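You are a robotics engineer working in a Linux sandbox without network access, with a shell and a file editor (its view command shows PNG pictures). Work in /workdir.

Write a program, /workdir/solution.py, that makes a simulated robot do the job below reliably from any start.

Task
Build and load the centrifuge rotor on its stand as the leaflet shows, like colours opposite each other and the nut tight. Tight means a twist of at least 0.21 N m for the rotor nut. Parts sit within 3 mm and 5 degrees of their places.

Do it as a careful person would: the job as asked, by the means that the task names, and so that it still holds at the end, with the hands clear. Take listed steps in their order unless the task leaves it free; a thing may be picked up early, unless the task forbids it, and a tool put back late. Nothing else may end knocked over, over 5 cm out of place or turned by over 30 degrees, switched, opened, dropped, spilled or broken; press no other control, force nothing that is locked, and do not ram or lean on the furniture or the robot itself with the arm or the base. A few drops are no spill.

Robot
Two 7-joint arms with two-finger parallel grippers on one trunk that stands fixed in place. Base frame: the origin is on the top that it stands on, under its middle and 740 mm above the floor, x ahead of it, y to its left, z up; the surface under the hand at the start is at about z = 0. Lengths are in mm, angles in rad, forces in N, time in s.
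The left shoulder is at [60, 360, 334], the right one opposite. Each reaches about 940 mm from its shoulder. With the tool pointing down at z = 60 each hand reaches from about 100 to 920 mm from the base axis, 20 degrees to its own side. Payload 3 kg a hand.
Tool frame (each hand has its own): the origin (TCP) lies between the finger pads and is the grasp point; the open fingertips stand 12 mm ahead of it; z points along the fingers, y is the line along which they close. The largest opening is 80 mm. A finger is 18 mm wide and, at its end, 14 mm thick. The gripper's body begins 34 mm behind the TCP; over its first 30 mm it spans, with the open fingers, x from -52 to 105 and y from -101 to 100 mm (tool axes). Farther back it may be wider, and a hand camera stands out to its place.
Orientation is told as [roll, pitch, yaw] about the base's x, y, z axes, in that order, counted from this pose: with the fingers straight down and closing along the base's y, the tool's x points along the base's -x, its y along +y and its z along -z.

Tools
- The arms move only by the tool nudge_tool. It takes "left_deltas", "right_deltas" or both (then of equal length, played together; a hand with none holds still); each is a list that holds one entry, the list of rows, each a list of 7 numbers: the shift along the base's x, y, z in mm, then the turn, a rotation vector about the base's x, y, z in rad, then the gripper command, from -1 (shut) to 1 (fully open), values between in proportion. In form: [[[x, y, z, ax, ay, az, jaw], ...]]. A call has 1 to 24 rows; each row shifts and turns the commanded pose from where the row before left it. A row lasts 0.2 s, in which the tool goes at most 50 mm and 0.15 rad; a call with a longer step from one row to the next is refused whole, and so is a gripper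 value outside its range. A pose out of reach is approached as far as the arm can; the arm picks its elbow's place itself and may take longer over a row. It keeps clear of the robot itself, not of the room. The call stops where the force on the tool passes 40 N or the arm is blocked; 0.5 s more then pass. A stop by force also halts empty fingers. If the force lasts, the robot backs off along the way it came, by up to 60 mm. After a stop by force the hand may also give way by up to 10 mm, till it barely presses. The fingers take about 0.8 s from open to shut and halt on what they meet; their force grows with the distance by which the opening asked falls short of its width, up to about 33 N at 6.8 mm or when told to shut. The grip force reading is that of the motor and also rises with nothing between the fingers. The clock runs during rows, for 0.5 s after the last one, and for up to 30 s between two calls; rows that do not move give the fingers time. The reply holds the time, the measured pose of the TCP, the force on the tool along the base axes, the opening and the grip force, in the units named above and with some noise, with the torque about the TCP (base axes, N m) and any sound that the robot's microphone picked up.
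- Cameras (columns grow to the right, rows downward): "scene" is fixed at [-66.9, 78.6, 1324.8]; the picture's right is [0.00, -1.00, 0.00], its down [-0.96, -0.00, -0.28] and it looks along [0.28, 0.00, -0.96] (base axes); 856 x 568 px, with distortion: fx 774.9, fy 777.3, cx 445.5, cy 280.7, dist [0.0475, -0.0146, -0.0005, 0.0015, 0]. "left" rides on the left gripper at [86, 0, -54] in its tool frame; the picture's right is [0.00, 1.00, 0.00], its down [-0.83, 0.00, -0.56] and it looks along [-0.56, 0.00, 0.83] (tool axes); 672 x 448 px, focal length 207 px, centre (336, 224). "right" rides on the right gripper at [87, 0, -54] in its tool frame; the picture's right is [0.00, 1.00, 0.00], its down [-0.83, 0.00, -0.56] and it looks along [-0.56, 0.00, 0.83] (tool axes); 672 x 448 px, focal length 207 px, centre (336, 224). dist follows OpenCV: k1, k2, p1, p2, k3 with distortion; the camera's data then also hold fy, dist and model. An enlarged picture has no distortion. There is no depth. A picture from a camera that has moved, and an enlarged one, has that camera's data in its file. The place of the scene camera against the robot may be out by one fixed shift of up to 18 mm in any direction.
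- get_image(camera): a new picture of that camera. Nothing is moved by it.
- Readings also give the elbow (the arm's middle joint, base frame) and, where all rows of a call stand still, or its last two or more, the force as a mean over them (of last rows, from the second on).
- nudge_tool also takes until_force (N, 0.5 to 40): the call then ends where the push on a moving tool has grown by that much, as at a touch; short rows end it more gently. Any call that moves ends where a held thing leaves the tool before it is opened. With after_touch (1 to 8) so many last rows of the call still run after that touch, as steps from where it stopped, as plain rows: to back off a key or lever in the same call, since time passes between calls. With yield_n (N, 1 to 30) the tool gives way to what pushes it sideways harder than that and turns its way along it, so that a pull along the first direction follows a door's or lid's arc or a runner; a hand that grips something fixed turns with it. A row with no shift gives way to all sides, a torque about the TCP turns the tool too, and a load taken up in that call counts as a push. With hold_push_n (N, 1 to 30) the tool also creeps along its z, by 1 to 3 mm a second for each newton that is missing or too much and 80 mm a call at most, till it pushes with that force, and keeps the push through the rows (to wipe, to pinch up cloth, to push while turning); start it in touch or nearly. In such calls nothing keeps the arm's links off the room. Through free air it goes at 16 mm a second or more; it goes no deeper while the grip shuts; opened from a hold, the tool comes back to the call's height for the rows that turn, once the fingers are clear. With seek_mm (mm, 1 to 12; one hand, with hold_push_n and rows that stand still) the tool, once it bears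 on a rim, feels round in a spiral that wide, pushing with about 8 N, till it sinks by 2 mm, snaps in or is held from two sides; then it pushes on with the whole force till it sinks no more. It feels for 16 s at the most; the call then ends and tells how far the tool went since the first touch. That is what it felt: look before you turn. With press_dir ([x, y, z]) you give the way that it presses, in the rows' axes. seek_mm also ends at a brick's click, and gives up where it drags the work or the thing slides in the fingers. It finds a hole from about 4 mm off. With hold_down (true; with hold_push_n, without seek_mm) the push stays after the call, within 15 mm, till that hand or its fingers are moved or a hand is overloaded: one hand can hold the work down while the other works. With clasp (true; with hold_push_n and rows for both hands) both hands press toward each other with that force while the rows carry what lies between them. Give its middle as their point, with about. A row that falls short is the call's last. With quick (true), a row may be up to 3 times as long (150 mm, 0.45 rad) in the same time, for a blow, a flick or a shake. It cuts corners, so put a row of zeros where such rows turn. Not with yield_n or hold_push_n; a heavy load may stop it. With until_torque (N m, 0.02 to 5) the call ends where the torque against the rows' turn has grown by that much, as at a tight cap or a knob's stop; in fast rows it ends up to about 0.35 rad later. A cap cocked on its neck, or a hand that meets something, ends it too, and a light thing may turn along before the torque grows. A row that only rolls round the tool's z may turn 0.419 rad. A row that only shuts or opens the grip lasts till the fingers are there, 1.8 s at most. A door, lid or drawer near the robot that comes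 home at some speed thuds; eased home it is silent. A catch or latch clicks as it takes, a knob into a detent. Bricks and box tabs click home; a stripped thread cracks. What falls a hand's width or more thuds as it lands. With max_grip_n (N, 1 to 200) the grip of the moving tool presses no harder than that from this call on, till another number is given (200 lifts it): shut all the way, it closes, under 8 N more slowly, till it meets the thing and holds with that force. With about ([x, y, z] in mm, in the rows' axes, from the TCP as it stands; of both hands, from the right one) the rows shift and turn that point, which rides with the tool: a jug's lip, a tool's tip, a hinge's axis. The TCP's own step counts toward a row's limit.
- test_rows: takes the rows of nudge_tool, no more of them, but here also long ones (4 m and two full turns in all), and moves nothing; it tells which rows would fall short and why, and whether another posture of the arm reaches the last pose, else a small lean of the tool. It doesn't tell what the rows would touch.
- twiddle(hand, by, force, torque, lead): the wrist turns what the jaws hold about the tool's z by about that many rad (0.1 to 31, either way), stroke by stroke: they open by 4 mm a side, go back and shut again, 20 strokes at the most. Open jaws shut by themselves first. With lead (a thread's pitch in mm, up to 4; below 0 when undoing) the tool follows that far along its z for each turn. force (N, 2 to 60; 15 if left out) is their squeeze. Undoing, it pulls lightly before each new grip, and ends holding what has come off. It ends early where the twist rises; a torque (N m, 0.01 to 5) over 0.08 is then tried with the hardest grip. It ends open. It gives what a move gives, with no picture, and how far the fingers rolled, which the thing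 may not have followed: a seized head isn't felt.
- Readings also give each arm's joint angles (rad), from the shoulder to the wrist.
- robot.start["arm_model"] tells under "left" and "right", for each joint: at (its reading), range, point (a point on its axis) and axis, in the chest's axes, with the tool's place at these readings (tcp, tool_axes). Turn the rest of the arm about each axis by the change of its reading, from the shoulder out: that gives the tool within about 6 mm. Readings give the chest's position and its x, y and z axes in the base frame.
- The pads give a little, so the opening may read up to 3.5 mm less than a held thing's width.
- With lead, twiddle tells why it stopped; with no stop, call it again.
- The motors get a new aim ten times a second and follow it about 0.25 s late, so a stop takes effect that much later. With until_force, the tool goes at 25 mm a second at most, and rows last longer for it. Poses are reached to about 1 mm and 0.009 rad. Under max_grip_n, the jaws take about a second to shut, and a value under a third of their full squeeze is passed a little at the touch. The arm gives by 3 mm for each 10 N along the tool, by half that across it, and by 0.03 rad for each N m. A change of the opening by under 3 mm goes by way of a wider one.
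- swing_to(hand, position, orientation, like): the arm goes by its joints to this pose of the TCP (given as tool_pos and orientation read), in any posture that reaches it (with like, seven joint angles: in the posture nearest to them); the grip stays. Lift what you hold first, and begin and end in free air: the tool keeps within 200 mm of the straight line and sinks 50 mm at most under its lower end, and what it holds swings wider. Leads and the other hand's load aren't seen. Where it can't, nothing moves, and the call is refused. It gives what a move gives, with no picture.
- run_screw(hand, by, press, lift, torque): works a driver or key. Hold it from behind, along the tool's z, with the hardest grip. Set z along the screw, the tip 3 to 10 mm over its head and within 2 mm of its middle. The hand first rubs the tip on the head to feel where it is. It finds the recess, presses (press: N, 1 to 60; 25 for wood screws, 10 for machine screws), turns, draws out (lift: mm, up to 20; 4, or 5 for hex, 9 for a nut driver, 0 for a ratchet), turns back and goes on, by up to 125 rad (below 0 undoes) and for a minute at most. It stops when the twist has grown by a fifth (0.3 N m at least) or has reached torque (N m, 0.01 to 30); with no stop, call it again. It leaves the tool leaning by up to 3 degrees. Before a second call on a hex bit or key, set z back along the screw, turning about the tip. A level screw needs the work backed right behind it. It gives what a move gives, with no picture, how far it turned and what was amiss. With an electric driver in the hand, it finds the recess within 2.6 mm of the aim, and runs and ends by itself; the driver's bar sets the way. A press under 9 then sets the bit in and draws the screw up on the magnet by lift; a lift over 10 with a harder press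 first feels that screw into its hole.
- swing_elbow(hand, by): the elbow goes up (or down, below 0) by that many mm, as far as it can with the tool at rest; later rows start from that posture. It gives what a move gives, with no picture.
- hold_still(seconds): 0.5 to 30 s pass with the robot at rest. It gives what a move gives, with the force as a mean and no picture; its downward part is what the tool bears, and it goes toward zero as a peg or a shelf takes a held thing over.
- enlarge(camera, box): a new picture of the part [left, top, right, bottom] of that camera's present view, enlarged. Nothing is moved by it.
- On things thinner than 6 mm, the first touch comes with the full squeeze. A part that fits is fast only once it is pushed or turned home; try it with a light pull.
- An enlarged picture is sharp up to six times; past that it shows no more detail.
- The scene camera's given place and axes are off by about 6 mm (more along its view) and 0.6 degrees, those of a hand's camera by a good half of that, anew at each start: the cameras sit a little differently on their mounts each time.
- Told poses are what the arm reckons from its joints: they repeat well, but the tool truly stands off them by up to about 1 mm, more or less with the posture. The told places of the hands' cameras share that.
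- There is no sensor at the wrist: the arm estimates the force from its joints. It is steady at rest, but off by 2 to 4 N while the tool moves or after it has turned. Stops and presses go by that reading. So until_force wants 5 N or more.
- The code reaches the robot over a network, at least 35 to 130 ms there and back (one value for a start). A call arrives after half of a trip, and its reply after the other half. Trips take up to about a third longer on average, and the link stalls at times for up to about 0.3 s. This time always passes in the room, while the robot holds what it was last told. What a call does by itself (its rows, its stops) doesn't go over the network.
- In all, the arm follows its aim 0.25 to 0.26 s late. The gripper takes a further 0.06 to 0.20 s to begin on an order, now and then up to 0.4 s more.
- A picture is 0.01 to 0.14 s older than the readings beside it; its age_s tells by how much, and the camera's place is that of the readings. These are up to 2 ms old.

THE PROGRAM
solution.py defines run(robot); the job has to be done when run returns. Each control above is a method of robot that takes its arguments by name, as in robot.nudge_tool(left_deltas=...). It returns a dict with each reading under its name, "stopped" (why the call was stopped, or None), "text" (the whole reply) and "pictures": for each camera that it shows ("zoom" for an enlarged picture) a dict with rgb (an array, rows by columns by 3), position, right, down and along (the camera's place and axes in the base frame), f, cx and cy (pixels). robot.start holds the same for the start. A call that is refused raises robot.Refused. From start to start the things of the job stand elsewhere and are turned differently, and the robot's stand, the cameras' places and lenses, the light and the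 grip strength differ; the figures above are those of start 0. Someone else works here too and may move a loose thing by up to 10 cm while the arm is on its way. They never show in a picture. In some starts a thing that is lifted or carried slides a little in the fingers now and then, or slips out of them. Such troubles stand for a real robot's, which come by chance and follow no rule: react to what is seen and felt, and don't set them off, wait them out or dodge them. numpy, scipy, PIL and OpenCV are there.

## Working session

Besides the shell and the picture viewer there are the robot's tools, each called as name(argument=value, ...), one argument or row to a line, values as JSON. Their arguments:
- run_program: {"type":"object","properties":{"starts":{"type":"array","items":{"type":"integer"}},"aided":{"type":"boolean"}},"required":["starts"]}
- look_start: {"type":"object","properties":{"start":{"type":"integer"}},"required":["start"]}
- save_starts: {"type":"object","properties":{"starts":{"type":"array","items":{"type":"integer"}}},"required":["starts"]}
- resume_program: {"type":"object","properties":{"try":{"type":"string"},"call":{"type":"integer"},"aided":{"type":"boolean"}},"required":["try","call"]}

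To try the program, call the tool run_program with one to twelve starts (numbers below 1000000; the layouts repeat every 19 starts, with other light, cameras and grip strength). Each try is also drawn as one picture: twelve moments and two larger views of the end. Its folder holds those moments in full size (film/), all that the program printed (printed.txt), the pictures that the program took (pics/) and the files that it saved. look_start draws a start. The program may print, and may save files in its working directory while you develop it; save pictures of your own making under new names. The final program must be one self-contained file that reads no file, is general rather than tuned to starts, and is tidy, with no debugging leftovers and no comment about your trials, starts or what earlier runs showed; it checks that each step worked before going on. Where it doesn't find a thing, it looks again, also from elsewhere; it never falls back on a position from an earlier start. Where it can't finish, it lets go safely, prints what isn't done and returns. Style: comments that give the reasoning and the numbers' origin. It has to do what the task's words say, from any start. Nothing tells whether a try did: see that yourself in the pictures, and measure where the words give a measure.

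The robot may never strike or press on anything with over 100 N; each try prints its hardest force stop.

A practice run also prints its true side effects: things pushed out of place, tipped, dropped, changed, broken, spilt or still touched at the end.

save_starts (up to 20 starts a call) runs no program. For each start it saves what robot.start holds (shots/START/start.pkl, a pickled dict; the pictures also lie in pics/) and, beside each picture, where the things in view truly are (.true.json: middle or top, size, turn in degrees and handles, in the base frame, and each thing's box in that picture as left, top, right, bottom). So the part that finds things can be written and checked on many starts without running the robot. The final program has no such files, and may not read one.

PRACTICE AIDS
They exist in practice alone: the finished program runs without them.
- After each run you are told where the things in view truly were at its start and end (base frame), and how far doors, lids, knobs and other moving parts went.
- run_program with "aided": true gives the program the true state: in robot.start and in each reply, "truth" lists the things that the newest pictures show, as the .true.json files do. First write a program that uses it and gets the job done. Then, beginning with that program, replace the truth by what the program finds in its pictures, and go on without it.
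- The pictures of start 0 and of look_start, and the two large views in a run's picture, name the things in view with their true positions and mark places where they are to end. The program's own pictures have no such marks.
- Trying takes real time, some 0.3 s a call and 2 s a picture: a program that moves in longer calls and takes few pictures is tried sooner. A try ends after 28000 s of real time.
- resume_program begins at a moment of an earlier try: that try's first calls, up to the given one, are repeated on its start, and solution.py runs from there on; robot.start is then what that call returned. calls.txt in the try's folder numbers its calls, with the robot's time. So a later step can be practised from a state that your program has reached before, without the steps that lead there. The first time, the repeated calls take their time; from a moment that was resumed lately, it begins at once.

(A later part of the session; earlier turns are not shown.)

```bash
cd /workdir && for s in 1000 1001 1002 1003 1004 1005 1006 1007; do echo "== $s"; grep -E "DROPPED|PRINT|TRUTH|rough" runs/049_start$s/log.txt | cut -c1-200 | sed 's/Setback at the //' | uniq -f1; done
```

```text
== 1000
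[136] DROPPED yoke [236.4, 305.7, 95.1]
[137] PRINT yoke: the yoke has slipped out of the fingers.
[300]   TRUTH tilted rotor nut [211.0, 107.0, 8.0] 180 -162.0
[301] DROPPED nut [332.9, -12.8, 175.7]
[302] PRINT nut: the nut has slipped out of the fingers.
[422] PRINT nut: the nut is not on its thread.
[552] PRINT nut: the fingers did not close on the nut.
[651] PRINT nut: the nut is not on its thread.
[778] PRINT nut: the fingers did not close on the nut.
[1073] PRINT Not done: nut, bucket, bucket, bucket, bucket, red adapter, red adapter, green adapter, green adapter, tube, tube.
== 1001
[134] DROPPED yoke [364.0, 91.4, 189.5]
[136] PRINT yoke: the yoke has slipped out of the fingers.
[240] PRINT yoke: things have been moved near the yoke.
[895] PRINT Not done: yoke, washer, nut, bucket, bucket, bucket, bucket, red adapter, red adapter, green adapter, green adapter, tube, tube.
== 1002
[163] DROPPED yoke [365.4, 28.4, 184.1]
[164] PRINT yoke: the yoke has slipped out of the fingers.
[268] PRINT yoke: things have been moved near the yoke.
[893] PRINT Not done: yoke, washer, nut, bucket, bucket, bucket, bucket, red adapter, red adapter, green adapter, green adapter, tube, tube.
== 1003
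[172] DROPPED washer [229.2, 182.0, 61.0]
[173] PRINT washer: the washer has slipped out of the fingers.
[299]   TRUTH tilted rotor nut [274.0, 155.0, 12.0] 36 -142.0
[300] DROPPED nut [305.5, 56.6, 195.0]
[301] PRINT nut: the nut has slipped out of the fingers.
[714] DROPPED bucket [77.3, -108.2, 155.4]
[715] PRINT bucket: the bucket has slipped out of the fingers.
[841]   TRUTH tilted rotor bucket [395.0, -167.0, 20.0] 86 -29.0
[842] DROPPED bucket [343.8, -69.2, 240.3]
[843] PRINT bucket: the bucket has slipped out of the fingers.
[1023]   TRUTH tilted tube adapter [254.0, -101.0, 21.0] 69 158.0
[1024] DROPPED red adapter [297.1, -44.3, 221.7]
[1024]   TRUTH tilted tube adapter [218.0, -192.0, 16.0] 84 -114.0
[1025] PRINT red adapter: the red adapter has slipped out of the fingers.
[1072] plan_pick red adapter LYING LATER [242.73, -192.43, 13.8] left yaw -93.38 lean 13.0 cost 15.28 [1.21, 0.51, 0.09, 2.25, 0.2, 0.17, -0.54] rough skew 0.0 cpu 0.41
[1072] plan_pick red adapter LYING [242.73, -192.43, 13.8] left yaw -93.38 lean 13.0 cost 15.28 [1.21, 0.51, 0.09, 2.25, 0.2, 0.17, -0.54] rough skew 0.0 cpu 0.4
[1101] plan_pick red adapter LYING [242.73, -192.43, 13.8] left yaw -93.38 lean 13.0 cost 15.28 [1.21, 0.51, 0.09, 2.25, 0.2, 0.17, -0.54] rough skew 0.0 cpu 0.41
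[1113]   TRUTH tilted tube adapter [219.0, -192.0, 16.0] 88 -103.0
[1127]   TRUTH tilted tube adapter [231.0, 182.0, 16.0] 88 -102.0
[1130]   TRUTH tilted tube adapter [233.0, 182.0, 16.0] 84 -115.0
[1132]   TRUTH tilted tube adapter [249.0, 187.0, 16.0] 84 -116.0
[1152] PRINT red adapter: things have been moved near the red adapter.
[1321]   TRUTH tilted tube adapter [136.0, -89.0, 16.0] 84 93.0
[1322] DROPPED green adapter [163.7, -85.9, 117.5]
[1323] PRINT green adapter: the green adapter has slipped out of the fingers.
[1398] PRINT green adapter: things have been moved near the green adapter.
[1447] plan_pick green adapter LYING LATER [150.55, -81.41, 13.8] left yaw -68.33 lean 26.0 cost 15.42 [1.2, 0.45, 0.19, 2.21, 0.0, 0.94, 0.19] rough skew 0.0 cpu 1.89
[1447] plan_pick green adapter LYING [150.55, -81.41, 13.8] left yaw -68.33 lean 26.0 cost 15.42 [1.18, 0.45, 0.21, 2.21, -0.01, 0.94, 0.2] rough skew 0.0 cpu 1.68
[1447] plan_pick green adapter LYING [150.55, -81.41, 13.8] left yaw -68.33 lean 26.0 cost 15.43 [1.16, 0.45, 0.22, 2.21, -0.02, 0.94, 0.21] rough skew 0.0 cpu 1.69
[1474]   TRUTH tilted tube adapter [136.0, -89.0, 18.0] 91 109.0
[1604]   TRUTH tilted purple-capped tube [340.0, 193.0, 12.0] 87 -74.0
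[1605] DROPPED tube [364.0, 187.2, 254.5]
[1605]   TRUTH tilted purple-capped tube [341.0, 193.0, 9.0] 88 -74.0
[1606] PRINT tube: the tube has slipped out of the fingers.
[1769] PRINT The rotor is built and loaded, and its nut is tight.
== 1004
[163] DROPPED washer [128.8, 238.2, 68.3]
[164] PRINT washer: the washer has slipped out of the fingers.
[332] DROPPED nut [445.8, 423.9, 84.6]
[334] PRINT nut: the nut has slipped out of the fingers.
[704]   TRUTH tilted rotor bucket [416.0, 249.0, 20.0] 86 19.0
[705] DROPPED bucket [455.8, 194.3, 156.6]
[706] PRINT bucket: the bucket has slipped out of the fingers.
[847] DROPPED bucket [316.3, 135.9, 290.8]
[847]   TRUTH tilted rotor bucket [268.0, -159.0, 20.0] 86 0.0
[849] PRINT bucket: the bucket has slipped out of the fingers.
[991] PRINT bucket: the yoke is not in its place.
[1236]   TRUTH tilted tube adapter [70.0, 134.0, 16.0] 84 50.0
[1237] DROPPED green adapter [121.0, 109.5, 117.9]
[1238] PRINT green adapter: the green adapter has slipped out of the fingers.
[1296] plan_pick green adapter LYING [93.16, 122.45, 13.8] right yaw -118.62 lean 13.0 cost 16.99 [0.43, 0.85, 1.05, 2.2, -0.85, 0.91, -2.14] rough skew 0.0 cpu 2.48
[1323]   TRUTH tilted tube adapter [70.0, 134.0, 18.0] 91 61.0
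[1337]   TRUTH tilted tube adapter [229.0, -105.0, 18.0] 91 61.0
[1340]   TRUTH tilted tube adapter [231.0, -105.0, 16.0] 84 50.0
[1341]   TRUTH tilted tube adapter [232.0, -104.0, 16.0] 84 51.0
[1452] DROPPED tube [529.2, 349.5, 219.1]
[1453] PRINT tube: the tube has slipped out of the fingers.
[1554] DROPPED tube [558.4, 354.1, 218.8]
[1555] PRINT tube: the tube has slipped out of the fingers.
[1652] PRINT tube: the tube is not in its seat.
[1767] PRINT The rotor is built and loaded, and its nut is tight.
== 1005
[207] DROPPED nut [259.2, 171.5, 157.6]
[208] PRINT nut: the nut has slipped out of the fingers.
[722]   TRUTH tilted tube adapter [487.0, -241.0, 16.0] 84 -48.0
[723] DROPPED green adapter [457.0, -187.9, 141.0]
[724] PRINT green adapter: the green adapter has slipped out of the fingers.
[856] PRINT green adapter: no grip will do for the seat.
[926] plan_pick green adapter LYING [470.75, -257.16, 13.8] right yaw 63.89 lean 0.0 cost 15.78 [0.27, 0.29, 0.0, 2.57, -0.0, 0.28, -0.84] rough skew 20.0 cpu 0.39
[950]   TRUTH tilted tube adapter [248.0, 173.0, 16.0] 84 -28.0
[966]   TRUTH tilted tube adapter [249.0, 173.0, 16.0] 84 -28.0
[1010]   TRUTH tilted tube adapter [116.0, 72.0, 16.0] 84 113.0
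[1012] DROPPED green adapter [146.2, 79.9, 116.2]
[1013] PRINT green adapter: the green adapter has slipped out of the fingers.
[1126]   TRUTH tilted purple-capped tube [478.0, 198.0, 9.0] 88 -92.0
[1127] DROPPED tube [452.5, 169.5, 248.5]
[1128] PRINT tube: the tube has slipped out of the fingers.
[1200] plan_pick tube LYING [417.21, 185.13, 7.75] left yaw -0.02 lean 0.0 cost 16.2 [0.42, 0.26, 0.0, 2.63, 0.0, 0.25, 0.42] rough skew 0.0 cpu 0.53
[1230]   TRUTH tilted purple-capped tube [230.0, 166.0, 9.0] 88 -92.0
[1265] PRINT tube: the red adapter is not in its place.
[1411] DROPPED tube [479.2, 291.8, 219.3]
[1412] PRINT tube: the tube has slipped out of the fingers.
[1476] PRINT tube: things have been moved near the tube.
[1575] PRINT The rotor is built and loaded, and its nut is tight.
== 1006
[135] DROPPED yoke [333.1, 271.4, 94.4]
[137] PRINT yoke: the yoke has slipped out of the fingers.
[299] DROPPED nut [241.7, 135.4, 200.4]
[300] PRINT nut: the nut has slipped out of the fingers.
[716]   TRUTH tilted rotor bucket [441.0, -168.0, 21.0] 88 -151.0
[717] DROPPED bucket [366.8, -40.5, 217.0]
[717]   TRUTH tilted rotor bucket [441.0, -168.0, 20.0] 86 -154.0
[719] PRINT bucket: the bucket has slipped out of the fingers.
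[805] plan_pick bucket LYING [417.72, -131.31, 17.09] left yaw -57.09 lean 13.0 cost 16.18 [0.93, 0.6, 0.01, 2.06, 0.03, 0.25, -0.08] rough skew 0.0 cpu 0.47
[816]   TRUTH tilted rotor bucket [440.0, -167.0, 20.0] 86 -154.0
[827]   TRUTH tilted rotor bucket [412.0, -106.0, 20.0] 86 -94.0
[829]   TRUTH tilted rotor bucket [411.0, -100.0, 20.0] 86 -103.0
[858] PRINT bucket: the yoke is not in its place.
[964] PRINT bucket: things have been moved near the bucket.
[1103]   TRUTH tilted rotor bucket [362.0, -11.0, 27.0] 74 -128.0
[1104] DROPPED bucket [382.7, -49.7, 203.8]
[1105] PRINT bucket: the bucket has slipped out of the fingers.
[1186] PRINT bucket: no such part is to be seen where a hand can get at it.
[1290] PRINT bucket: things have been moved near the bucket.
[1391]   TRUTH tilted rotor bucket [364.0, -9.0, 27.0] 74 -122.0
[1395]   TRUTH tilted rotor bucket [369.0, -11.0, 27.0] 74 -108.0
[1492] PRINT bucket: things have been moved near the bucket.
[1576] PRINT bucket: no such part is to be seen where a hand can get at it.
[1760] PRINT Not done: bucket, red adapter, red adapter, green adapter, green adapter, tube, tube.
== 1007
[171] DROPPED washer [535.0, 419.8, 82.5]
[172] PRINT washer: the washer has slipped out of the fingers.
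[297] DROPPED nut [471.2, 166.4, 84.9]
[298] PRINT nut: the nut has slipped out of the fingers.
[690] DROPPED bucket [421.8, 59.9, 216.8]
[691] PRINT bucket: the bucket has slipped out of the fingers.
[894] PRINT bucket: things have been moved near the bucket.
[1180] PRINT The rotor is built and loaded, and its nut is tight.
```

```bash
cd /workdir && ls && wc -l src/*.py && cat build.sh && diff -r src v/src_run49 && echo same && nproc && free -m
```

```text
__pycache__
build.sh
data
dev
log.txt
mont.py
pics
res.sh
runs
shots
solution.py
src
start0
v
   78 src/10_head.py
  197 src/20_shapes.py
  183 src/30_vision.py
   91 src/40_bench.py
  184 src/45_survey.py
  280 src/50_arm.py
  161 src/60_plan.py
  581 src/70_job.py
 1755 total
#!/bin/sh
cd /workdir; if [ "$1" = final ]; then cat src/*.py > solution.py; else cat src/*.py dev/90_debug.py $2 > solution.py; fi; python3 -m py_compile solution.py
same
2
               total        used        free      shared  buff/cache   available
Mem:            3984         321        3719          13         136        3663
Swap:              0           0           0
```

```bash
cd /workdir && cat src/10_head.py src/20_shapes.py
```

```text
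"""Build and load the centrifuge rotor in the leaflet's order.

The leaflet: yoke on the spindle's square, washer, nut, four buckets, two red adapters opposite
each other, two green adapters, and the two capped tubes in the red adapters.

The hand cameras survey the bench and are calibrated on the rotor stand. Every part is then found
by fitting its drawn outline to enlarged pictures: before it is gripped, in the fingers above its
seat, and again once it is let go. Lengths are in mm, angles in rad, forces in N, all in the base
frame unless a comment says otherwise.
"""
import collections
import contextlib
import copy
import functools
import itertools

import cv2
import numpy as np
from scipy import ndimage
from scipy.optimize import least_squares
from scipy.spatial.transform import Rotation

X, Y, UP = np.eye(3)
YAWS = np.radians(np.arange(0, 360, 15))


class Setback(Exception):
    """A step went wrong in a way that a new look and another try may mend."""


def turn(vector):
    """Rotation matrix of a rotation vector (or of a stack of them)."""
    vector = np.asarray(vector, float)
    return Rotation.from_rotvec(vector.reshape(-1, 3)).as_matrix().reshape(*vector.shape, 3)


def turn_between(old, new):
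    """Rotation vector that takes the axes `old` to the axes `new`."""
    change = new @ np.swapaxes(old, -1, -2)
    return Rotation.from_matrix(change.reshape(-1, 3, 3)).as_rotvec().reshape(change.shape[:-1])


def apply(matrix, vector):
    return (matrix @ vector[..., None])[..., 0]


def length(v):
    return np.linalg.norm(v, axis=-1)


def unit(v):
    return v / np.maximum(length(v), 1e-9)[..., None]


def bearing(v):
    return np.arctan2(v[..., 1], v[..., 0])


def wrap(angle, period=2 * np.pi):
    return (angle + period / 2) % period - period / 2


def lean(axis):
    """Angle between a direction and straight up."""
    return np.arccos(np.clip(axis[..., 2], -1, 1))


def batched(function, stack, size):
    """A function's values for a tall stack, taken a few at a time to spare memory."""
    return np.concatenate([function(stack[first:first + size]) for first in range(0, len(stack), size)])


def tool_axes(yaw, pitch=0.0):
    """Axes of a tool that points down, pitched about its closing line and then turned by yaw."""
    yaw, pitch = np.asarray(yaw, float)[..., None], np.asarray(pitch, float)[..., None]
    return turn(yaw * UP) @ turn(pitch * Y) @ np.diag([-1.0, 1.0, -1.0])


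# ------------------------------------------------------------------------------------------------
# Shapes: what the parts look like from a given eye, and how much room they take
# ------------------------------------------------------------------------------------------------

def segment(a, b, pitch):
    """Points and tangents along a straight edge."""
    a, b = np.array(a, float), np.array(b, float)
    count = max(2, int(length(b - a) / pitch))
    return a + np.outer((np.arange(count) + 0.5) / count, b - a), np.tile(unit(b - a), (count, 1))


def rod(a, b, radius, spacing):
    """Balls (x, y, z, radius) strung from a to b."""
    a, b = np.array(a, float), np.array(b, float)
    centres = np.linspace(a, b, int(np.ceil(length(b - a) / spacing)) + 1)
    return np.column_stack([centres, np.full(len(centres), radius)])


class Lathe:
    """A turned solid. profile runs (radius, z) up the outside; `drawn` numbers the corners that show as circles."""
    hollow = False

    def __init__(self, profile, drawn, at=(0, 0)):
        self.profile, self.drawn, self.at = np.array(profile, float), drawn, np.array([*at, 0.0])
        # The section as a bitmap of 1/8 mm cells, shaved by 1/4 mm so that no face hides its own edge.
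        self.low = self.profile[:, 1].min() - 1
        cells = np.round((self.profile - [0, self.low]) * 8).astype(np.int32)
        section = cv2.fillPoly(np.zeros(cells.max(0)[::-1] + 8, np.uint8), [cells], 1)
        self.section = cv2.erode(section, np.ones((5, 5), np.uint8)) > 0

    def holds(self, points):
        p = points - self.at
        column = np.minimum((np.hypot(p[..., 0], p[..., 1]) * 8).astype(int), self.section.shape[1] - 1)
        row = np.clip(((p[..., 2] - self.low) * 8).astype(int), 0, self.section.shape[0] - 1)
        return self.section[row, column]

    def edges(self, eye, pitch):
        for radius, z in self.profile[list(self.drawn)]:
            angle = np.linspace(0, 2 * np.pi, max(32, int(2 * np.pi * radius / pitch)), endpoint=False)
            out = np.column_stack([np.cos(angle), np.sin(angle), 0 * angle])
            yield self.at + radius * out + z * UP, np.cross(UP, out)
        # A rising stretch of the profile shows the two lines where the sight grazes it.
        eye = eye - self.at
        for (r0, z0), (r1, z1) in zip(self.profile, self.profile[1:]):
            if z1 - z0 > 4:
                cosine = (r0 + (r1 - r0) * (eye[2] - z0) / (z1 - z0)) / length(eye[:2])
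                for angle in bearing(eye) + np.arccos(cosine) * np.array([1, -1]) if abs(cosine) < 1 else ():
                    out = np.array([np.cos(angle), np.sin(angle), 0])
                    yield segment(self.at + r0 * out + z0 * UP, self.at + r1 * out + z1 * UP, pitch)


class Block:
    """A box, or with `hollow` a square hole. Its top edges are drawn, with `sides` the upright ones too."""

    def __init__(self, low, high, hollow=False, sides=False):
        self.low, self.high, self.hollow, self.sides = np.array(low, float), np.array(high, float), hollow, sides

    def holds(self, points):
        shave = -0.25 if self.hollow else 0.25
        return np.all((points > self.low + shave) & (points < self.high - shave), -1)

    def edges(self, eye, pitch):
        (x0, y0, z0), (x1, y1, z1) = self.low, self.high
        corners = [(x0, y0), (x1, y0), (x1, y1), (x0, y1)]
        for a, b in zip(corners, corners[1:] + corners[:1]):
            yield segment((*a, z1), (*b, z1), pitch)
            if self.sides:
                yield segment((*a, z0), (*b, z0), pitch)
                yield segment((*a, z0), (*a, z1), pitch)


class Kind:
    """A kind of part, drawn upright with its foot at the origin.

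    radius is that of the round at its top, where it is gripped, and hold the TCP's height in that
    grip. hull lists cylinders (x, y, radius, z0, z1) that cover it. levels are the heights at which
    the survey looks for its colour, and rest is how far over the bench its foot is while loose.
    A square one fits in four turns only. crisp is the share of its outline that is as drawn.
    One that can topple has a slope: that of its axis when it lies on its shank and its top round.
    """

    def __init__(self, name, colour, solids, height, radius, hold=None, hull=None, levels=None,
                 rest=0, square=False, reach=None, crisp=1.0, slope=None):
        self.name, self.colour, self.solids = name, colour, solids
        self.height, self.radius, self.hold = height, radius, hold
        self.hull, self.levels = hull or [(0, 0, radius, 0, height)], levels or [height]
        self.rest, self.square, self.reach = rest, square, reach or radius
        self.crisp, self.slope = crisp, slope


def cup(name, colour, height, radius, shank, foot, bore):
    """Buckets and adapters: a shank with a chamfered foot under a flange 12 mm high."""
    profile = [(0, 0), (shank - foot, 0), (shank, foot), (shank, height - 11.7), (radius, height - 11.7),
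               (radius, height), (bore + 1.5, height), (bore, height - 1.5), (bore, 2), (0, 2)]
    return Kind(name, colour, [Lathe(profile, (2, 4, 5, 7))], height, radius, height + 2,
                [(0, 0, shank, 0, height), (0, 0, radius, height - 12, height)], [6, height / 2, height],
                slope=(radius - shank) / (height - 11.7 - foot))


# All sizes are measured in enlarged pictures of the kit from several sides. Each hold leaves the
# fingertips just above the face that the part comes to rest on.
RINGS = 63 * np.array([X, Y, -X, -Y])
STAND = Kind("stand", "teal",
             [Block((-70, -70, 0), (70, 70, 12)), Block((-7, -7, 100), (7, 7, 119), sides=True),
              Lathe([(0, 11), (22, 11), (22, 23), (14, 30), (14, 100), (0, 100)], (2, 4)),
              Lathe([(0, 119), (4, 119), (4, 144.5), (3, 146), (0, 146)], (3,))], 146, 4, None,
             [(0, 0, 22, 0, 30), (0, 0, 14, 0, 100), (0, 0, 10, 0, 122), (0, 0, 4, 0, 146)], [11],
             square=True, reach=100)
YOKE = Kind("yoke", "grey",
            [Block((-41, -11, 0), (41, 11, 10)), Block((-11, -41, 0), (11, 41, 10)),
             Lathe([(0, 0), (18.8, 0), (18.8, 28), (0, 28)], (2,))]
            + [Lathe([(18.5, 0), (25, 0), (25, 10), (20, 10), (18.5, 8.5)], (2, 4), ring[:2]) for ring in RINGS]
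            + [Block((-7.15, -7.15, 0), (7.15, 7.15, 28), hollow=True)], 28, 19, 25,
            [(0, 0, 19, 0, 28)]
            + [(*(share * ring[:2]), r, 0, 10) for ring in RINGS for share, r in ((0.5, 14), (1, 25))],
            [10], square=True, reach=88)
WASHER = Kind("washer", "gold", [Lathe([(4.5, 0), (16.83, 0), (16.83, 8), (4.5, 8)], (1, 2, 3))], 8, 17, 13.5)
NUT = Kind("nut", "black", [Lathe([(4.3, 0), (11, 0), (11, 4.7), (14.8, 4.7), (14.8, 16), (4.3, 16)], (3, 4, 5))],
           16, 15, 16, crisp=0.65)  # the knurl's flutes aren't drawn
BUCKET = cup("bucket", "black", 85, 22.35, 17.4, 4.2, 14.45)
RED = cup("red adapter", "red", 46, 17.4, 14, 1.8, 9.1)
GREEN = cup("green adapter", "green", 46, 17.4, 14, 1.8, 6.1)
TUBE = Kind("tube", "purple",
            [Lathe([(0, 0), (2.7, 0), (8, 22), (8.2, 108.5), (10.85, 108.5), (10.85, 119.5), (0, 119.5)], (1, 4, 5))],
            120, 11, 116, [(0, 0, 8.5, 0, 120), (0, 0, 11, 108, 120)], [115],
            rest=4, slope=0.03, crisp=0.8)  # the clear body hardly shows


def screen(*blocks):
    """A kind of thing that matters only in what it hides."""
    return Kind("screen", None, blocks, 0, 0)


class Part:
    """A thing of some kind at a pose; position is the middle of its foot."""

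    def __init__(self, kind, position, axes=np.eye(3)):
        self.kind, self.position, self.axes = kind, np.array(position, float), np.array(axes, float)

    def at(self, points):
        return self.position + np.asarray(points, float) @ self.axes.T

    @property
    def top(self):
        return self.at(self.kind.height * UP)

    @property
    def yaw(self):
        return bearing(self.axes[:, 0])

    @property
    def lying(self):
        return lean(self.axes[:, 2]) > 1

    def moved(self, twist, pivot):
        rotation = turn(twist[3:])
        return Part(self.kind, pivot + rotation @ (self.position - pivot) + twist[:3], rotation @ self.axes)

    def holds(self, points):
        p = (points - self.position) @ self.axes
        inside = np.zeros(p.shape[:-1], bool)
        for solid in self.kind.solids:
            inside = inside & ~solid.holds(p) if solid.hollow else inside | solid.holds(p)
        return inside

    def corners(self):
        """Points round the part, to frame a picture of it."""
        reach = self.kind.reach
        return self.at([(reach * np.cos(a), reach * np.sin(a), 0) for a in np.arange(8) * np.pi / 4]
                       + [(self.kind.radius * np.cos(a), self.kind.radius * np.sin(a), self.kind.height)
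                          for a in np.arange(8) * np.pi / 4])

    def balls(self):
        """Balls that cover the part, near enough for a check of the way: along each cylinder, or across a flat one."""
        strings = []
        for x, y, r, z0, z1 in self.kind.hull:
            if z1 - z0 > r:
                strings.append(rod(self.at((x, y, z0 + r / 2)), self.at((x, y, z1 - r / 2)), r, r))
            else:
                middle, spokes = np.array([x, y, (z0 + z1) / 2]), (r - 4) * np.array([X, Y, unit(X + Y), unit(X - Y)])
                strings += [rod(self.at(middle + s), self.at(middle - s), (z1 - z0) / 2 + 1, r) for s in spokes]
        return np.vstack(strings)

    def outline(self, view, others=(), pitch=1.5):
        """Points and tangents, in the part's own axes, of the edges that show in a view."""
        eye = (view.eye - self.position) @ self.axes
        edges = [edge for solid in self.kind.solids for edge in solid.edges(eye, pitch)]
        points, tangents = (np.vstack(column) for column in zip(*edges))
        world = self.at(points)
        steps = np.concatenate([np.arange(0.4, 6, 0.8), np.arange(6, 180, 2.5)])
        sight = world[:, None] + unit(view.eye - world)[:, None] * steps[:, None]
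        shown = view.shows(view.project(world))
        for part in (self, *others):
            shown[shown] = ~part.holds(sight[shown]).any(1)
        return points[shown], tangents[shown]
```

```bash
cd /workdir && cat src/30_vision.py
```

```text
# ------------------------------------------------------------------------------------------------
# Vision: fitting a part's outline to a picture
# ------------------------------------------------------------------------------------------------

def sample(image, pixels):
    """The image's values at (column, row) places, channels last; 0 outside it."""
    flat = pixels.reshape(-1, 2).astype(np.float32)
    padded = np.concatenate([flat, np.zeros((-len(flat) % 1024 or 1024, 2), np.float32)]).reshape(-1, 1024, 2)
    values = cv2.remap(image, np.clip(padded, -9, 9999), None, cv2.INTER_LINEAR)
    values = values.reshape(len(padded) * 1024, -1)
    return values[:len(flat)].reshape(*pixels.shape[:-1], values.shape[1])


class View:
    """A picture with its camera, set right by the camera's error on its mount (shift, turn)."""

    def __init__(self, picture, mount=np.zeros(6)):
        axes = np.column_stack([picture["right"], picture["down"], picture["along"]])
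        self.told = np.array(picture["position"], float), Rotation.from_matrix(axes).as_matrix()
        self.rgb, self.f = picture["rgb"], picture["f"]
        self.centre = np.array([picture["cx"], picture["cy"]]) - 0.5  # told from the pixel's corner
        self.size = np.array(self.rgb.shape[1::-1])
        self.clear = np.pad(np.ones(self.size[::-1] - 6, np.uint8), 3)  # pixels that can be used
        self.fields = {}
        self.remount(mount)

    def remount(self, mount):
        position, axes = self.told
        self.eye, self.axes = position + axes @ mount[:3], axes @ turn(mount[3:])

    def project(self, points):
        seen = (points - self.eye) @ self.axes
        return self.centre + self.f * seen[..., :2] / np.maximum(seen[..., 2:], 1e-3)

    def scale(self, points):
        """Pixels to the mm at these points."""
        return self.f / np.maximum((points - self.eye) @ self.axes[:, 2], 1e-3)

    def shows(self, pixels):
        return sample(self.clear, pixels)[..., 0] > 0

    def across(self, points, tangents):
        """Pixels of edge points, and the edges' normals there."""
        pixels = self.project(points)
        return pixels, unit(self.project(points + 0.1 * tangents) - pixels)[..., ::-1] * [-1, 1]

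    def tone(self):
        """Log brightness, so that an edge counts alike in light and shade; the 25 tames noise in black."""
        return cv2.GaussianBlur(np.log(self.rgb.astype(np.float32) + 25), (0, 0), 1.0)

    def ridges(self):
        """Thin edges as (cos, sin) of twice their normal's angle, weighed by how they stand out of the grain."""
        dx, dy = cv2.Sobel(self.tone, cv2.CV_32F, 1, 0) / 8, cv2.Sobel(self.tone, cv2.CV_32F, 0, 1) / 8
        xx, xy, yy = (dx * dx).sum(-1), (dx * dy).sum(-1), (dy * dy).sum(-1)
        double, strength = np.arctan2(2 * xy, xx - yy), np.sqrt(xx + yy)
        normal = np.stack([np.cos(double / 2), np.sin(double / 2)], -1)
        grid = np.indices(strength.shape)[::-1].transpose(1, 2, 0)
        crest = ((strength >= sample(strength, grid + normal)[..., 0])
                 & (strength > sample(strength, grid - normal)[..., 0]))
        grain = max(np.median(strength), 0.002)
        weight = crest * np.clip((strength - 2 * grain) / (strength + grain), 0, 1)
        return np.stack([weight * np.cos(double), weight * np.sin(double)], -1).astype(np.float32)

    def agreement(self, points, tangents, blur):
        """For each edge point: about 1 on an edge that runs its way, 0 on none, below 0 on one across."""
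        if blur not in self.fields:  # scaled so that a line peaks at 1
            ridges = self.ridges * self.clear[..., None]
            self.fields[blur] = cv2.GaussianBlur(ridges, (0, 0), blur) * np.float32(2.5 * blur)
        pixels, normal = self.across(points, tangents)
        found, (nx, ny) = sample(self.fields[blur], pixels), np.moveaxis(normal, -1, 0)
        return np.clip(found[..., 0] * (nx * nx - ny * ny) + found[..., 1] * 2 * nx * ny, -1, 1)

    def snap(self, pixels, normal, reach):
        """The nearest strong edge within about `reach` px along each normal, and its strength."""
        offsets = np.arange(-int(2 * reach) - 3, int(2 * reach) + 4) * 0.5
        line = pixels[:, None] + normal[:, None] * offsets[:, None]
        aside = normal[:, None, ::-1] * [-1.5, 1.5]
        tone = sum(sample(self.tone, line + k * aside) for k in (-1, 0, 1)) / 3
        slope = length(tone[:, 2:] - tone[:, :-2])
        before, here, after, offsets = slope[:, :-2], slope[:, 1:-1], slope[:, 2:], offsets[2:-2]
        merit = np.where((here > before) & (here >= after), np.sqrt(here) * np.exp(-0.7 * (offsets / reach) ** 2), 0)
        best = np.arange(len(pixels)), merit.argmax(1)
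        bend = np.minimum(before[best] - 2 * here[best] + after[best], -1e-9)
        found = merit[best] > 0
        shift = np.where(found, offsets[best[1]] + 0.25 * (before[best] - after[best]) / bend, 0)
        return pixels + normal * shift[:, None], np.where(found, here[best], 0)


def shifts(*vectors):
    """Freedoms of a fit, each as the largest twist (shift, turn) to be expected: these shift."""
    return [np.concatenate([v, np.zeros(3)]) for v in vectors]


def turns(*vectors):
    """Freedoms of a fit that turn about its pivot."""
    return [np.concatenate([np.zeros(3), v]) for v in vectors]


class Marks:
    """Points of a part's outline paired with the edges next to them in one view."""

    def __init__(self, view, part, outline, reach):
        points, tangents = outline
        pixels, self.normal = view.across(part.at(points), tangents @ part.axes.T)
        self.edge, strength = view.snap(pixels, self.normal, reach)
        self.view, self.points, self.soft = view, points, reach / 3
        self.weight = np.clip(strength / 0.05, 0, 1) * view.shows(pixels)  # a slope of 5 % a pixel counts fully

    def misses(self, part, soft=None):
        """Pixels between outline and edges, flattened (Cauchy) so that wrong pairs hardly pull."""
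        soft = soft or self.soft
        miss = ((self.view.project(part.at(self.points)) - self.edge) * self.normal).sum(-1)
        return self.weight * np.sign(miss) * soft * np.sqrt(np.log1p((miss / soft) ** 2))


def search(part, views, freedoms, others, pivot):
    """The pose within the freedoms whose outline agrees best with the views, and how well.

    Rounds of random tries close in on it, while the edges are blurred less and less.
    """
    rng, freedoms, drawn = np.random.default_rng(0), np.array(freedoms), []
    for view in views:
        points, tangents = part.outline(view, others)
        every = len(points) * len(views) // 400 + 1
        if len(points) >= 25:
            drawn.append((view, part.at(points[::every]) - pivot, tangents[::every] @ part.axes.T))
    if not drawn:
        return part, 0.0
    # How many pixels each freedom spans tells how many tries it takes, and how fine they can be.
    spans = np.mean([[length(view.project(pivot + arms + f[:3] + np.cross(f[3:], arms))
                             - view.project(pivot + arms)).mean()
                      for f in freedoms] for view, arms, _ in drawn], 0) + 1e-3
    volume = np.prod(2 * np.maximum(spans, 2))
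    tries = rng.uniform(-1, 1, (int(np.clip(volume, 100, 2500)), len(spans)))
    tries[0] = 0
    blur = max(2.0, round(1.2 * (volume / len(tries)) ** (1 / len(spans))))

    def rate(twists):
        rotation = np.swapaxes(turn(twists[:, 3:]), 1, 2)
        return np.hstack([view.agreement(pivot + twists[:, None, :3] + arms @ rotation, tangents @ rotation, blur)
                          for view, arms, tangents in drawn]).mean(1)

    while True:
        score = batched(rate, tries @ freedoms, 200)
        leaders = tries[np.argsort(-score)[:3 * 2 ** min(len(spans) - 1, 3)]]
        if blur <= 1.5:
            return part.moved(leaders[0] @ freedoms, pivot), float(score.max())
        tries = np.repeat(leaders, 24, 0)
        tries += rng.normal(0, 1, tries.shape) * np.minimum(0.7 * blur / spans, 0.3)
        tries, blur = np.clip(np.vstack([leaders, tries]), -1.1, 1.1), max(1.5, blur * 0.65)


def settle(part, view, freedoms, others, pivot, reaches=(4, 3, 2, 2)):
    """Pull the outline onto the nearest edges. A light spring holds what the picture leaves open."""
    outline, amounts, freedoms = part.outline(view, others), np.zeros(len(freedoms)), np.array(freedoms)
    if len(outline[0]) < 10:
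        return part
    for reach in reaches:
        marks = Marks(view, part.moved(amounts @ freedoms, pivot), outline, reach)
        amounts = least_squares(lambda a: np.concatenate([marks.misses(part.moved(a @ freedoms, pivot)), 2 * a]),
                                amounts, max_nfev=8).x
    return part.moved(amounts @ freedoms, pivot)


def likeness(part, view, others=()):
    """How well the picture bears out the part at this pose: 1 if every edge is there, about 0 by chance."""
    points, tangents = part.outline(view, others)
    if len(points) < 10:
        return 0.0
    return float(view.agreement(part.at(points), tangents @ part.axes.T, 1.5).mean()) / part.kind.crisp


def fit(part, view, freedoms, others=(), pivot=None, fine=()):
    """The part as the view shows it, and their likeness. Freedoms in `fine` are too small to need a search."""
    pivot = part.top if pivot is None else pivot
    found, _ = search(part, [view], freedoms, others, pivot)
    pivot = found.at((pivot - part.position) @ part.axes)
    found = settle(found, view, [*freedoms, *fine], others, pivot)
    return found, likeness(found, view, others)
```

```bash
cd /workdir && cat src/40_bench.py src/45_survey.py
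```

```text
# ------------------------------------------------------------------------------------------------
# The bench: what stands where
# ------------------------------------------------------------------------------------------------

def outside(excess):
    """Signed distance from a box or cylinder, given how far a point is past each of its bounds."""
    return length(np.maximum(excess, 0)) + np.minimum(excess.max(-1), 0)


class Bench:
    """All that an arm must keep clear of, besides the other arm."""

    def __init__(self, start):
        self.stand, self.loose, self.fitted = None, [], []
        # The camera pole on the trunk with its foot, neck and clamp, measured in hand camera pictures,
        # and the scene camera. The foot has the 8 mm added by which the robot shuns it.
        # Cylinders are (middle, axis, radius, half length).
        self.posts = [(28 * UP, UP, 59, 28), (68 * UP, UP, 44, 16), (np.array([-18, 0, 700.0]), UP, 20, 620),
                      (np.array(start["pictures"]["scene"]["position"]), UP, 90, 90)]
        self.clamp = (np.array([-26, 0, 96.0]), np.eye(3), np.array([95, 28, 12]))  # (middle, axes, half sizes)
        # Till the survey is done: the kit is under 160 mm high, the leaflet behind it under 270,
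        # and a wall may stand 200 mm from the left shoulder.
        self.boxes = [(np.array([350, 0, 0.0]), np.eye(3), np.array([200, 900, 160])),
                      (np.array([700, 0, 0.0]), np.eye(3), np.array([120, 900, 270]))]
        self.shoulders = np.array([start["arm_model"][name]["point"][0][:2] for name in ("left", "right")])
        self.walls = np.array([900.0, self.shoulders[0, 1] + 200])
        self.rack, self.clutter = [], None
        self.mishaps = []  # where the hands were when something went wrong
        self.missed = []   # tops of parts that a survey showed, but that no hand could find or get at

    def of(self, kind):
        return [part for part in self.loose if part.kind is kind]

    def has_room(self, part):
        """Whether a part can be there at all: its axis must not run through an arm's foot or something else."""
        axis = part.at(np.outer([0.2, 0.6, 1], part.kind.height * UP))
        if length(axis[:, None, :2] - self.shoulders).min() < 70:
            return False
        return self.gap(axis, np.zeros(3), table=False) > 0.7 * part.kind.radius or part.kind is TUBE

    def place_rack(self):
        """The tubes' stand, 88 by 48 by 65 mm, is where two tubes are 48 mm apart."""
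        feet = [tube.position * (1, 1, 0) for tube in self.of(TUBE) if not tube.lying]
        if len(feet) == 2 and abs(length(feet[0] - feet[1]) - 48) < 12:
            self.rack = [(np.mean(feet, 0), turn(bearing(feet[0] - feet[1]) * UP), np.array([45, 25, 66]))]

    def screens(self, part):
        """All that may hide something of a part."""
        things = [self.stand, *self.fitted, *self.loose]
        return ([thing for thing in things if thing.kind is not part.kind or length(thing.top - part.top) > 12]
                + [Part(screen(Block(-half, half)), middle, axes) for middle, axes, half in self.rack])

    def foot_gap(self, centres, radii):
        """Least distance of balls from the zones round the arms' feet, which the robot refuses to enter.

        As test_rows shows, a foot is 73 mm in radius and 140 high and is shunned by up to 37 mm.
        """
        aside = length(centres[..., None, :2] - self.shoulders).min(-1)
        return (outside(np.stack([aside - 73, centres[..., 2] - 140], -1)) - 37 - radii).min(-1)

    def off_feet(self, part):
        """The shift that takes a part out of those zones. Lifted inside one, it is caught and swung in the fingers."""
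        balls, away = part.balls(), min(part.position[:2] - self.shoulders, key=length)
        return np.append(unit(away), 0.1) * max(-self.foot_gap(balls[:, :3], balls[:, 3]), 0)

    def gap(self, centres, radii, without=(), table=True):
        """Least distance between the balls along the last axis of `centres` and the things here."""
        posts, boxes = list(self.posts), [self.clamp, *self.boxes, *self.rack]
        for part in [*self.loose, *self.fitted] + ([self.stand] if self.stand else []):
            if part not in without:
                posts += [(part.at((x, y, (z0 + z1) / 2)), part.axes[:, 2], r, (z1 - z0) / 2)
                          for x, y, r, z0, z1 in part.kind.hull]
        if self.stand:
            boxes.append((self.stand.position, self.stand.axes, np.array([70, 70, 12])))
        distance = (self.walls - centres[..., :2]).min(-1)
        if table:
            distance = np.minimum(distance, centres[..., 2])
        low, high = centres.reshape(-1, 3).min(0), centres.reshape(-1, 3).max(0)
        for middle, axis, radius, half in posts:
            if length(middle - np.clip(middle, low, high)) < radius + half + radii.max() + 50:
                offset = centres - middle
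                along = offset @ axis
                aside = np.sqrt(np.maximum((offset ** 2).sum(-1) - along ** 2, 0))
                distance = np.minimum(distance, outside(np.stack([aside - radius, np.abs(along) - half], -1)))
        for middle, axes, half in boxes:
            distance = np.minimum(distance, outside(np.abs((centres - middle) @ axes) - half))
        if self.clutter is not None:
            distance = np.minimum(distance, self.clutter(centres))
        return (distance - radii).min(-1)



# ------------------------------------------------------------------------------------------------
# Survey: finding things in wide pictures of the hand cameras
# ------------------------------------------------------------------------------------------------

CELL = 3.0  # about what a pixel of a wide picture covers at the far side of the bench


def grid(low, high):
    """Points on the bench top, CELL apart."""
    return np.stack(np.meshgrid(*(np.arange(a, b, CELL) for a, b in zip(low, high)), [0.0], indexing="ij"), -1)[:, :, 0]


def patch(reach):
    """A square grid with a point at its very middle."""
    reach = CELL * np.ceil(reach / CELL)
    return grid((-reach, -reach), (reach + 1, reach + 1))


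GROUND = grid((-80, -780), (800, 780))  # all that the two hands can reach

# Colours as ranges of log(red / green), log(blue / green) and log brightness, each less that of
# the blue-grey mat, which takes out a camera's cast and exposure. Neutral grey is (0.13, -0.12).
COLOURS = {
    "mat": [((-0.1, 0.08), (-0.08, 0.1), (-1.0, 1.0))],
    "grey": [((0.06, 0.25), (-0.25, 0.0), (-0.6, 2.0))],
    "black": [((0.065, 0.25), (-0.25, 0.1), (-3.0, -0.3)), ((-0.1, 0.25), (-0.25, 0.15), (-3.0, -0.85))],
    "teal": [((-0.6, -0.1), (-0.2, 0.1), (-2.0, 1.0))],
    "gold": [((0.1, 0.65), (-2.0, -0.35), (-2.0, 1.5))],
    "red": [((0.45, 3.0), (-0.3, 0.2), (-3.0, 1.0))],
    "green": [((-2.0, -0.12), (-3.0, -0.45), (-3.0, 1.0))],
    "purple": [((0.3, 1.0), (0.3, 1.0), (-2.0, 1.0))],
}


class Overview(View):
    """A wide picture, with the robot's own parts masked and the rest sorted by colour."""

    def __init__(self, picture, mount, robot_balls):
        super().__init__(dict(picture, rgb=picture["rgb"][:283]), mount)  # the camera's own fingers begin at this row
        sphere = unit(np.array(list(itertools.product((-1, -0.3, 0.3, 1), repeat=3))))
        for ball in robot_balls:
            if (ball[:3] - self.eye) @ self.axes[:, 2] > ball[3]:
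                rim = np.clip(self.project(ball[:3] + ball[3] * sphere), -5000, 5000)
                cv2.fillConvexPoly(self.clear, cv2.convexHull(rim.astype(np.int32)), 0)
        tone = np.log(cv2.GaussianBlur(self.rgb.astype(np.float32), (0, 0), 0.8) + 10)
        hue = np.dstack([tone[..., 0] - tone[..., 1], tone[..., 2] - tone[..., 1], tone.mean(-1)])
        # The mat is the bluest thing that covers much of the picture.
        seen = hue[self.clear > 0][::7]
        self.hue = hue - np.median(seen[np.abs(seen[:, 1] - np.percentile(seen[:, 1], 88)) < 0.04], 0)

    def coloured(self, colour):
        """Two channels: where the colour is seen, and where anything is."""
        inside = np.any([np.all((self.hue > low) & (self.hue < high), -1)
                         for low, high in map(np.transpose, COLOURS[colour])], 0)
        return np.dstack([inside * self.clear, self.clear]).astype(np.float32)


def votes(views, colour, points):
    """For a grid of points: how many views show the colour there, and how many see them at all."""
    return np.moveaxis(sum(sample(view.coloured(colour), view.project(points)) for view in views), -1, 0)


def contrast(shown, seen, inside, border):
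    """At each cell: the colour's share inside a template, less its share in the template's border."""
    kernels = [(mask / mask.sum()).astype(np.float32) for mask in (inside, border)]
    shares = [cv2.filter2D(shown, -1, k) / (cv2.filter2D(seen, -1, k) + 0.2) for k in kernels]
    return shares[0] - shares[1]


def peaks(scores, ground, least, apart, most):
    """The best places in a stack of maps, `apart` from each other, as (score, map's number, point)."""
    best, found = scores.max(0), []
    while len(found) < most and best.max() > least:
        cell = np.unravel_index(best.argmax(), best.shape)
        found.append((best[cell], scores[:, cell[0], cell[1]].argmax(), ground[cell]))
        best[length(ground - ground[cell]) < apart] = -1
    return found


def resting(kind, lying):
    """The poses in which a part may rest at the origin: upright, or on its side with its top round there."""
    if not lying:
        yaws = np.arange(0, np.pi / 2, 0.13) if kind.square else [0.0]
        return [Part(kind, kind.rest * UP, turn(yaw * UP)) for yaw in yaws]
    return [Part(kind, kind.radius * UP - (kind.height - 11.5) * axes[:, 2], axes)
            for axes in turn(np.outer(YAWS, UP)) @ turn((np.pi / 2 - kind.slope) * Y)]


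def spot(kind, views, ground=GROUND, mishaps=()):
    """Upright parts of a kind or, given the places of mishaps, lying ones, as (merit, Part).

    Colour proposes: at each height the part's section should have it, and a border round that not.
    The likeness of the outline, drawn into every view, is the other half. A true part's merit is about 1.
    """
    lying = len(mishaps) > 0
    poses, levels = resting(kind, lying), [kind.radius] if lying else kind.rest + np.array(kind.levels)
    scores = np.zeros((len(poses), *ground.shape[:2]))
    for z in levels:
        shown, seen = votes(views, kind.colour, ground + z * UP)
        points = patch((kind.height if lying else kind.reach) + 12) + (z - 2) * UP
        for score, pose in zip(scores, poses):
            section = pose.holds(points) & ((points - pose.position) @ pose.axes[:, 2] > kind.levels[0] - 7)
            section = section if kind.square else ndimage.binary_fill_holes(section)
            border = ndimage.binary_dilation(section, iterations=3) & ~ndimage.binary_dilation(section)
            score += contrast(shown, seen, section, border) / len(levels)
    if lying:  # parts topple or fall next to a hand, so even a faint one there is worth a close look
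        scores += 0.25 * (scores > 0.1) - length(ground[..., None, :2] - np.array(mishaps)[:, :2]).min(-1) / 1000
    # A lying tube shows its colour at the cap alone, which doesn't tell which way it points.
    swing = (np.pi if kind is TUBE else 0.2) if lying else 0.1 * kind.square
    found, freedoms = [], shifts(9 * X, 9 * Y) + (turns(swing * UP) if swing else [])
    for score, number, point in peaks(scores, ground, 0.15, 30, 16):
        part = Part(kind, point + poses[number].position, poses[number].axes)
        part, like = search(part, views, freedoms, (), part.at((kind.height - 5 * lying) * UP))
        found.append((score + like, part))
    return found


def leaflets(views, left_wall):
    """Boxes for the leaflets: sheets 420 by 297 mm that lean back by 27 degrees, found by their foot."""
    shown, seen = votes(views, "grey", GROUND) * (GROUND[..., 1] < left_wall - 10)  # the wall is grey too
    yaws, scores = np.linspace(-0.2, 0.2, 17), []
    for yaw in yaws:
        depth, aside, _ = np.moveaxis(patch(240) @ turn(yaw * UP), -1, 0)
        sheet = (depth > 0) & (depth < 15) & (np.abs(aside) < 210)
        scores.append(contrast(shown, seen, sheet, (np.abs(depth) < 15) & (np.abs(aside) < 235) & ~sheet))
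    boxes = []
    for _, number, foot in peaks(np.array(scores), GROUND, 0.6, 420, 2):
        axes = turn(yaws[number] * UP) @ turn(np.radians(27) * Y)
        boxes.append((foot + axes @ [70, 0, 150], axes, np.array([70, 220, 150])))
    return boxes


def walls(views):
    """The x of the wall behind and the y of the one on the left: where the mat ends."""
    shown, seen = votes(views, "mat", GROUND)
    mat = ndimage.binary_opening(shown > 0.6 * seen + 0.3, iterations=3)
    return GROUND[mat][:, :2].max(0)


def clutter(views, bench):
    """Distances from the things that the bench doesn't list (cartons, another kit), on a 3D grid.

    From the ground up, a place is taken as filled till the mat shows through it. The tallest
    carton has 75 mm. Scraps under 2 cm are shadows, or corners that no view sees into.
    """
    heights, distance = np.arange(0, 200, 15.0), np.inf
    taken = (GROUND[..., 0] > 150) & (bench.gap(GROUND[..., None, :] + 10 * UP, np.zeros(1), table=False) > 20)
    for z in heights[heights < 80]:
        shown, seen = votes(views, "mat", GROUND + z * UP)
        taken = ndimage.binary_opening(taken & (shown < 0.25 * seen), iterations=3)
        aside = ndimage.distance_transform_edt(~taken, sampling=CELL)
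        distance = np.minimum(distance, np.hypot(aside[..., None], heights - z) - 8)  # half a level's height
    return lambda points: ndimage.map_coordinates(
        distance, np.moveaxis((points - GROUND[0, 0]) / (CELL, CELL, 15), -1, 0), order=1, mode="nearest")


def survey(views, bench, wanted):
    """Fill the bench in from wide pictures. wanted tells how many parts of each kind are loose, big kinds first."""

    def doubt(pair):
        merit, part = pair
        return 0.15 * sum(length(part.top - top) < 15 for top in bench.missed) - merit

    bench.loose, bench.clutter, bench.walls = [], None, walls(views)
    bench.boxes = leaflets(views, bench.walls[1])
    for kind, count in wanted.items():
        found = spot(kind, views) if count else []
        if count and kind.slope and bench.mishaps:
            found += spot(kind, views, mishaps=bench.mishaps)
        for merit, part in sorted(found, key=doubt):
            if merit > 0.55 and len(bench.of(kind)) < count and bench.has_room(part):
                bench.loose.append(part)
    bench.place_rack()
    bench.clutter = clutter(views, bench)


def strangers(view, bench, middle):
    """Loose parts that a view shows near a point, where the bench lists none."""
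    ground = grid(middle[:2] - 170, middle[:2] + 170)
    return [part for kind in {part.kind for part in bench.loose} for merit, part in spot(kind, [view], ground)
            if merit > 0.9 and bench.has_room(part) and view.shows(view.project(part.corners())).mean() > 0.7
            and all(length(part.position - known.position) > 15 for known in bench.of(kind))]
```

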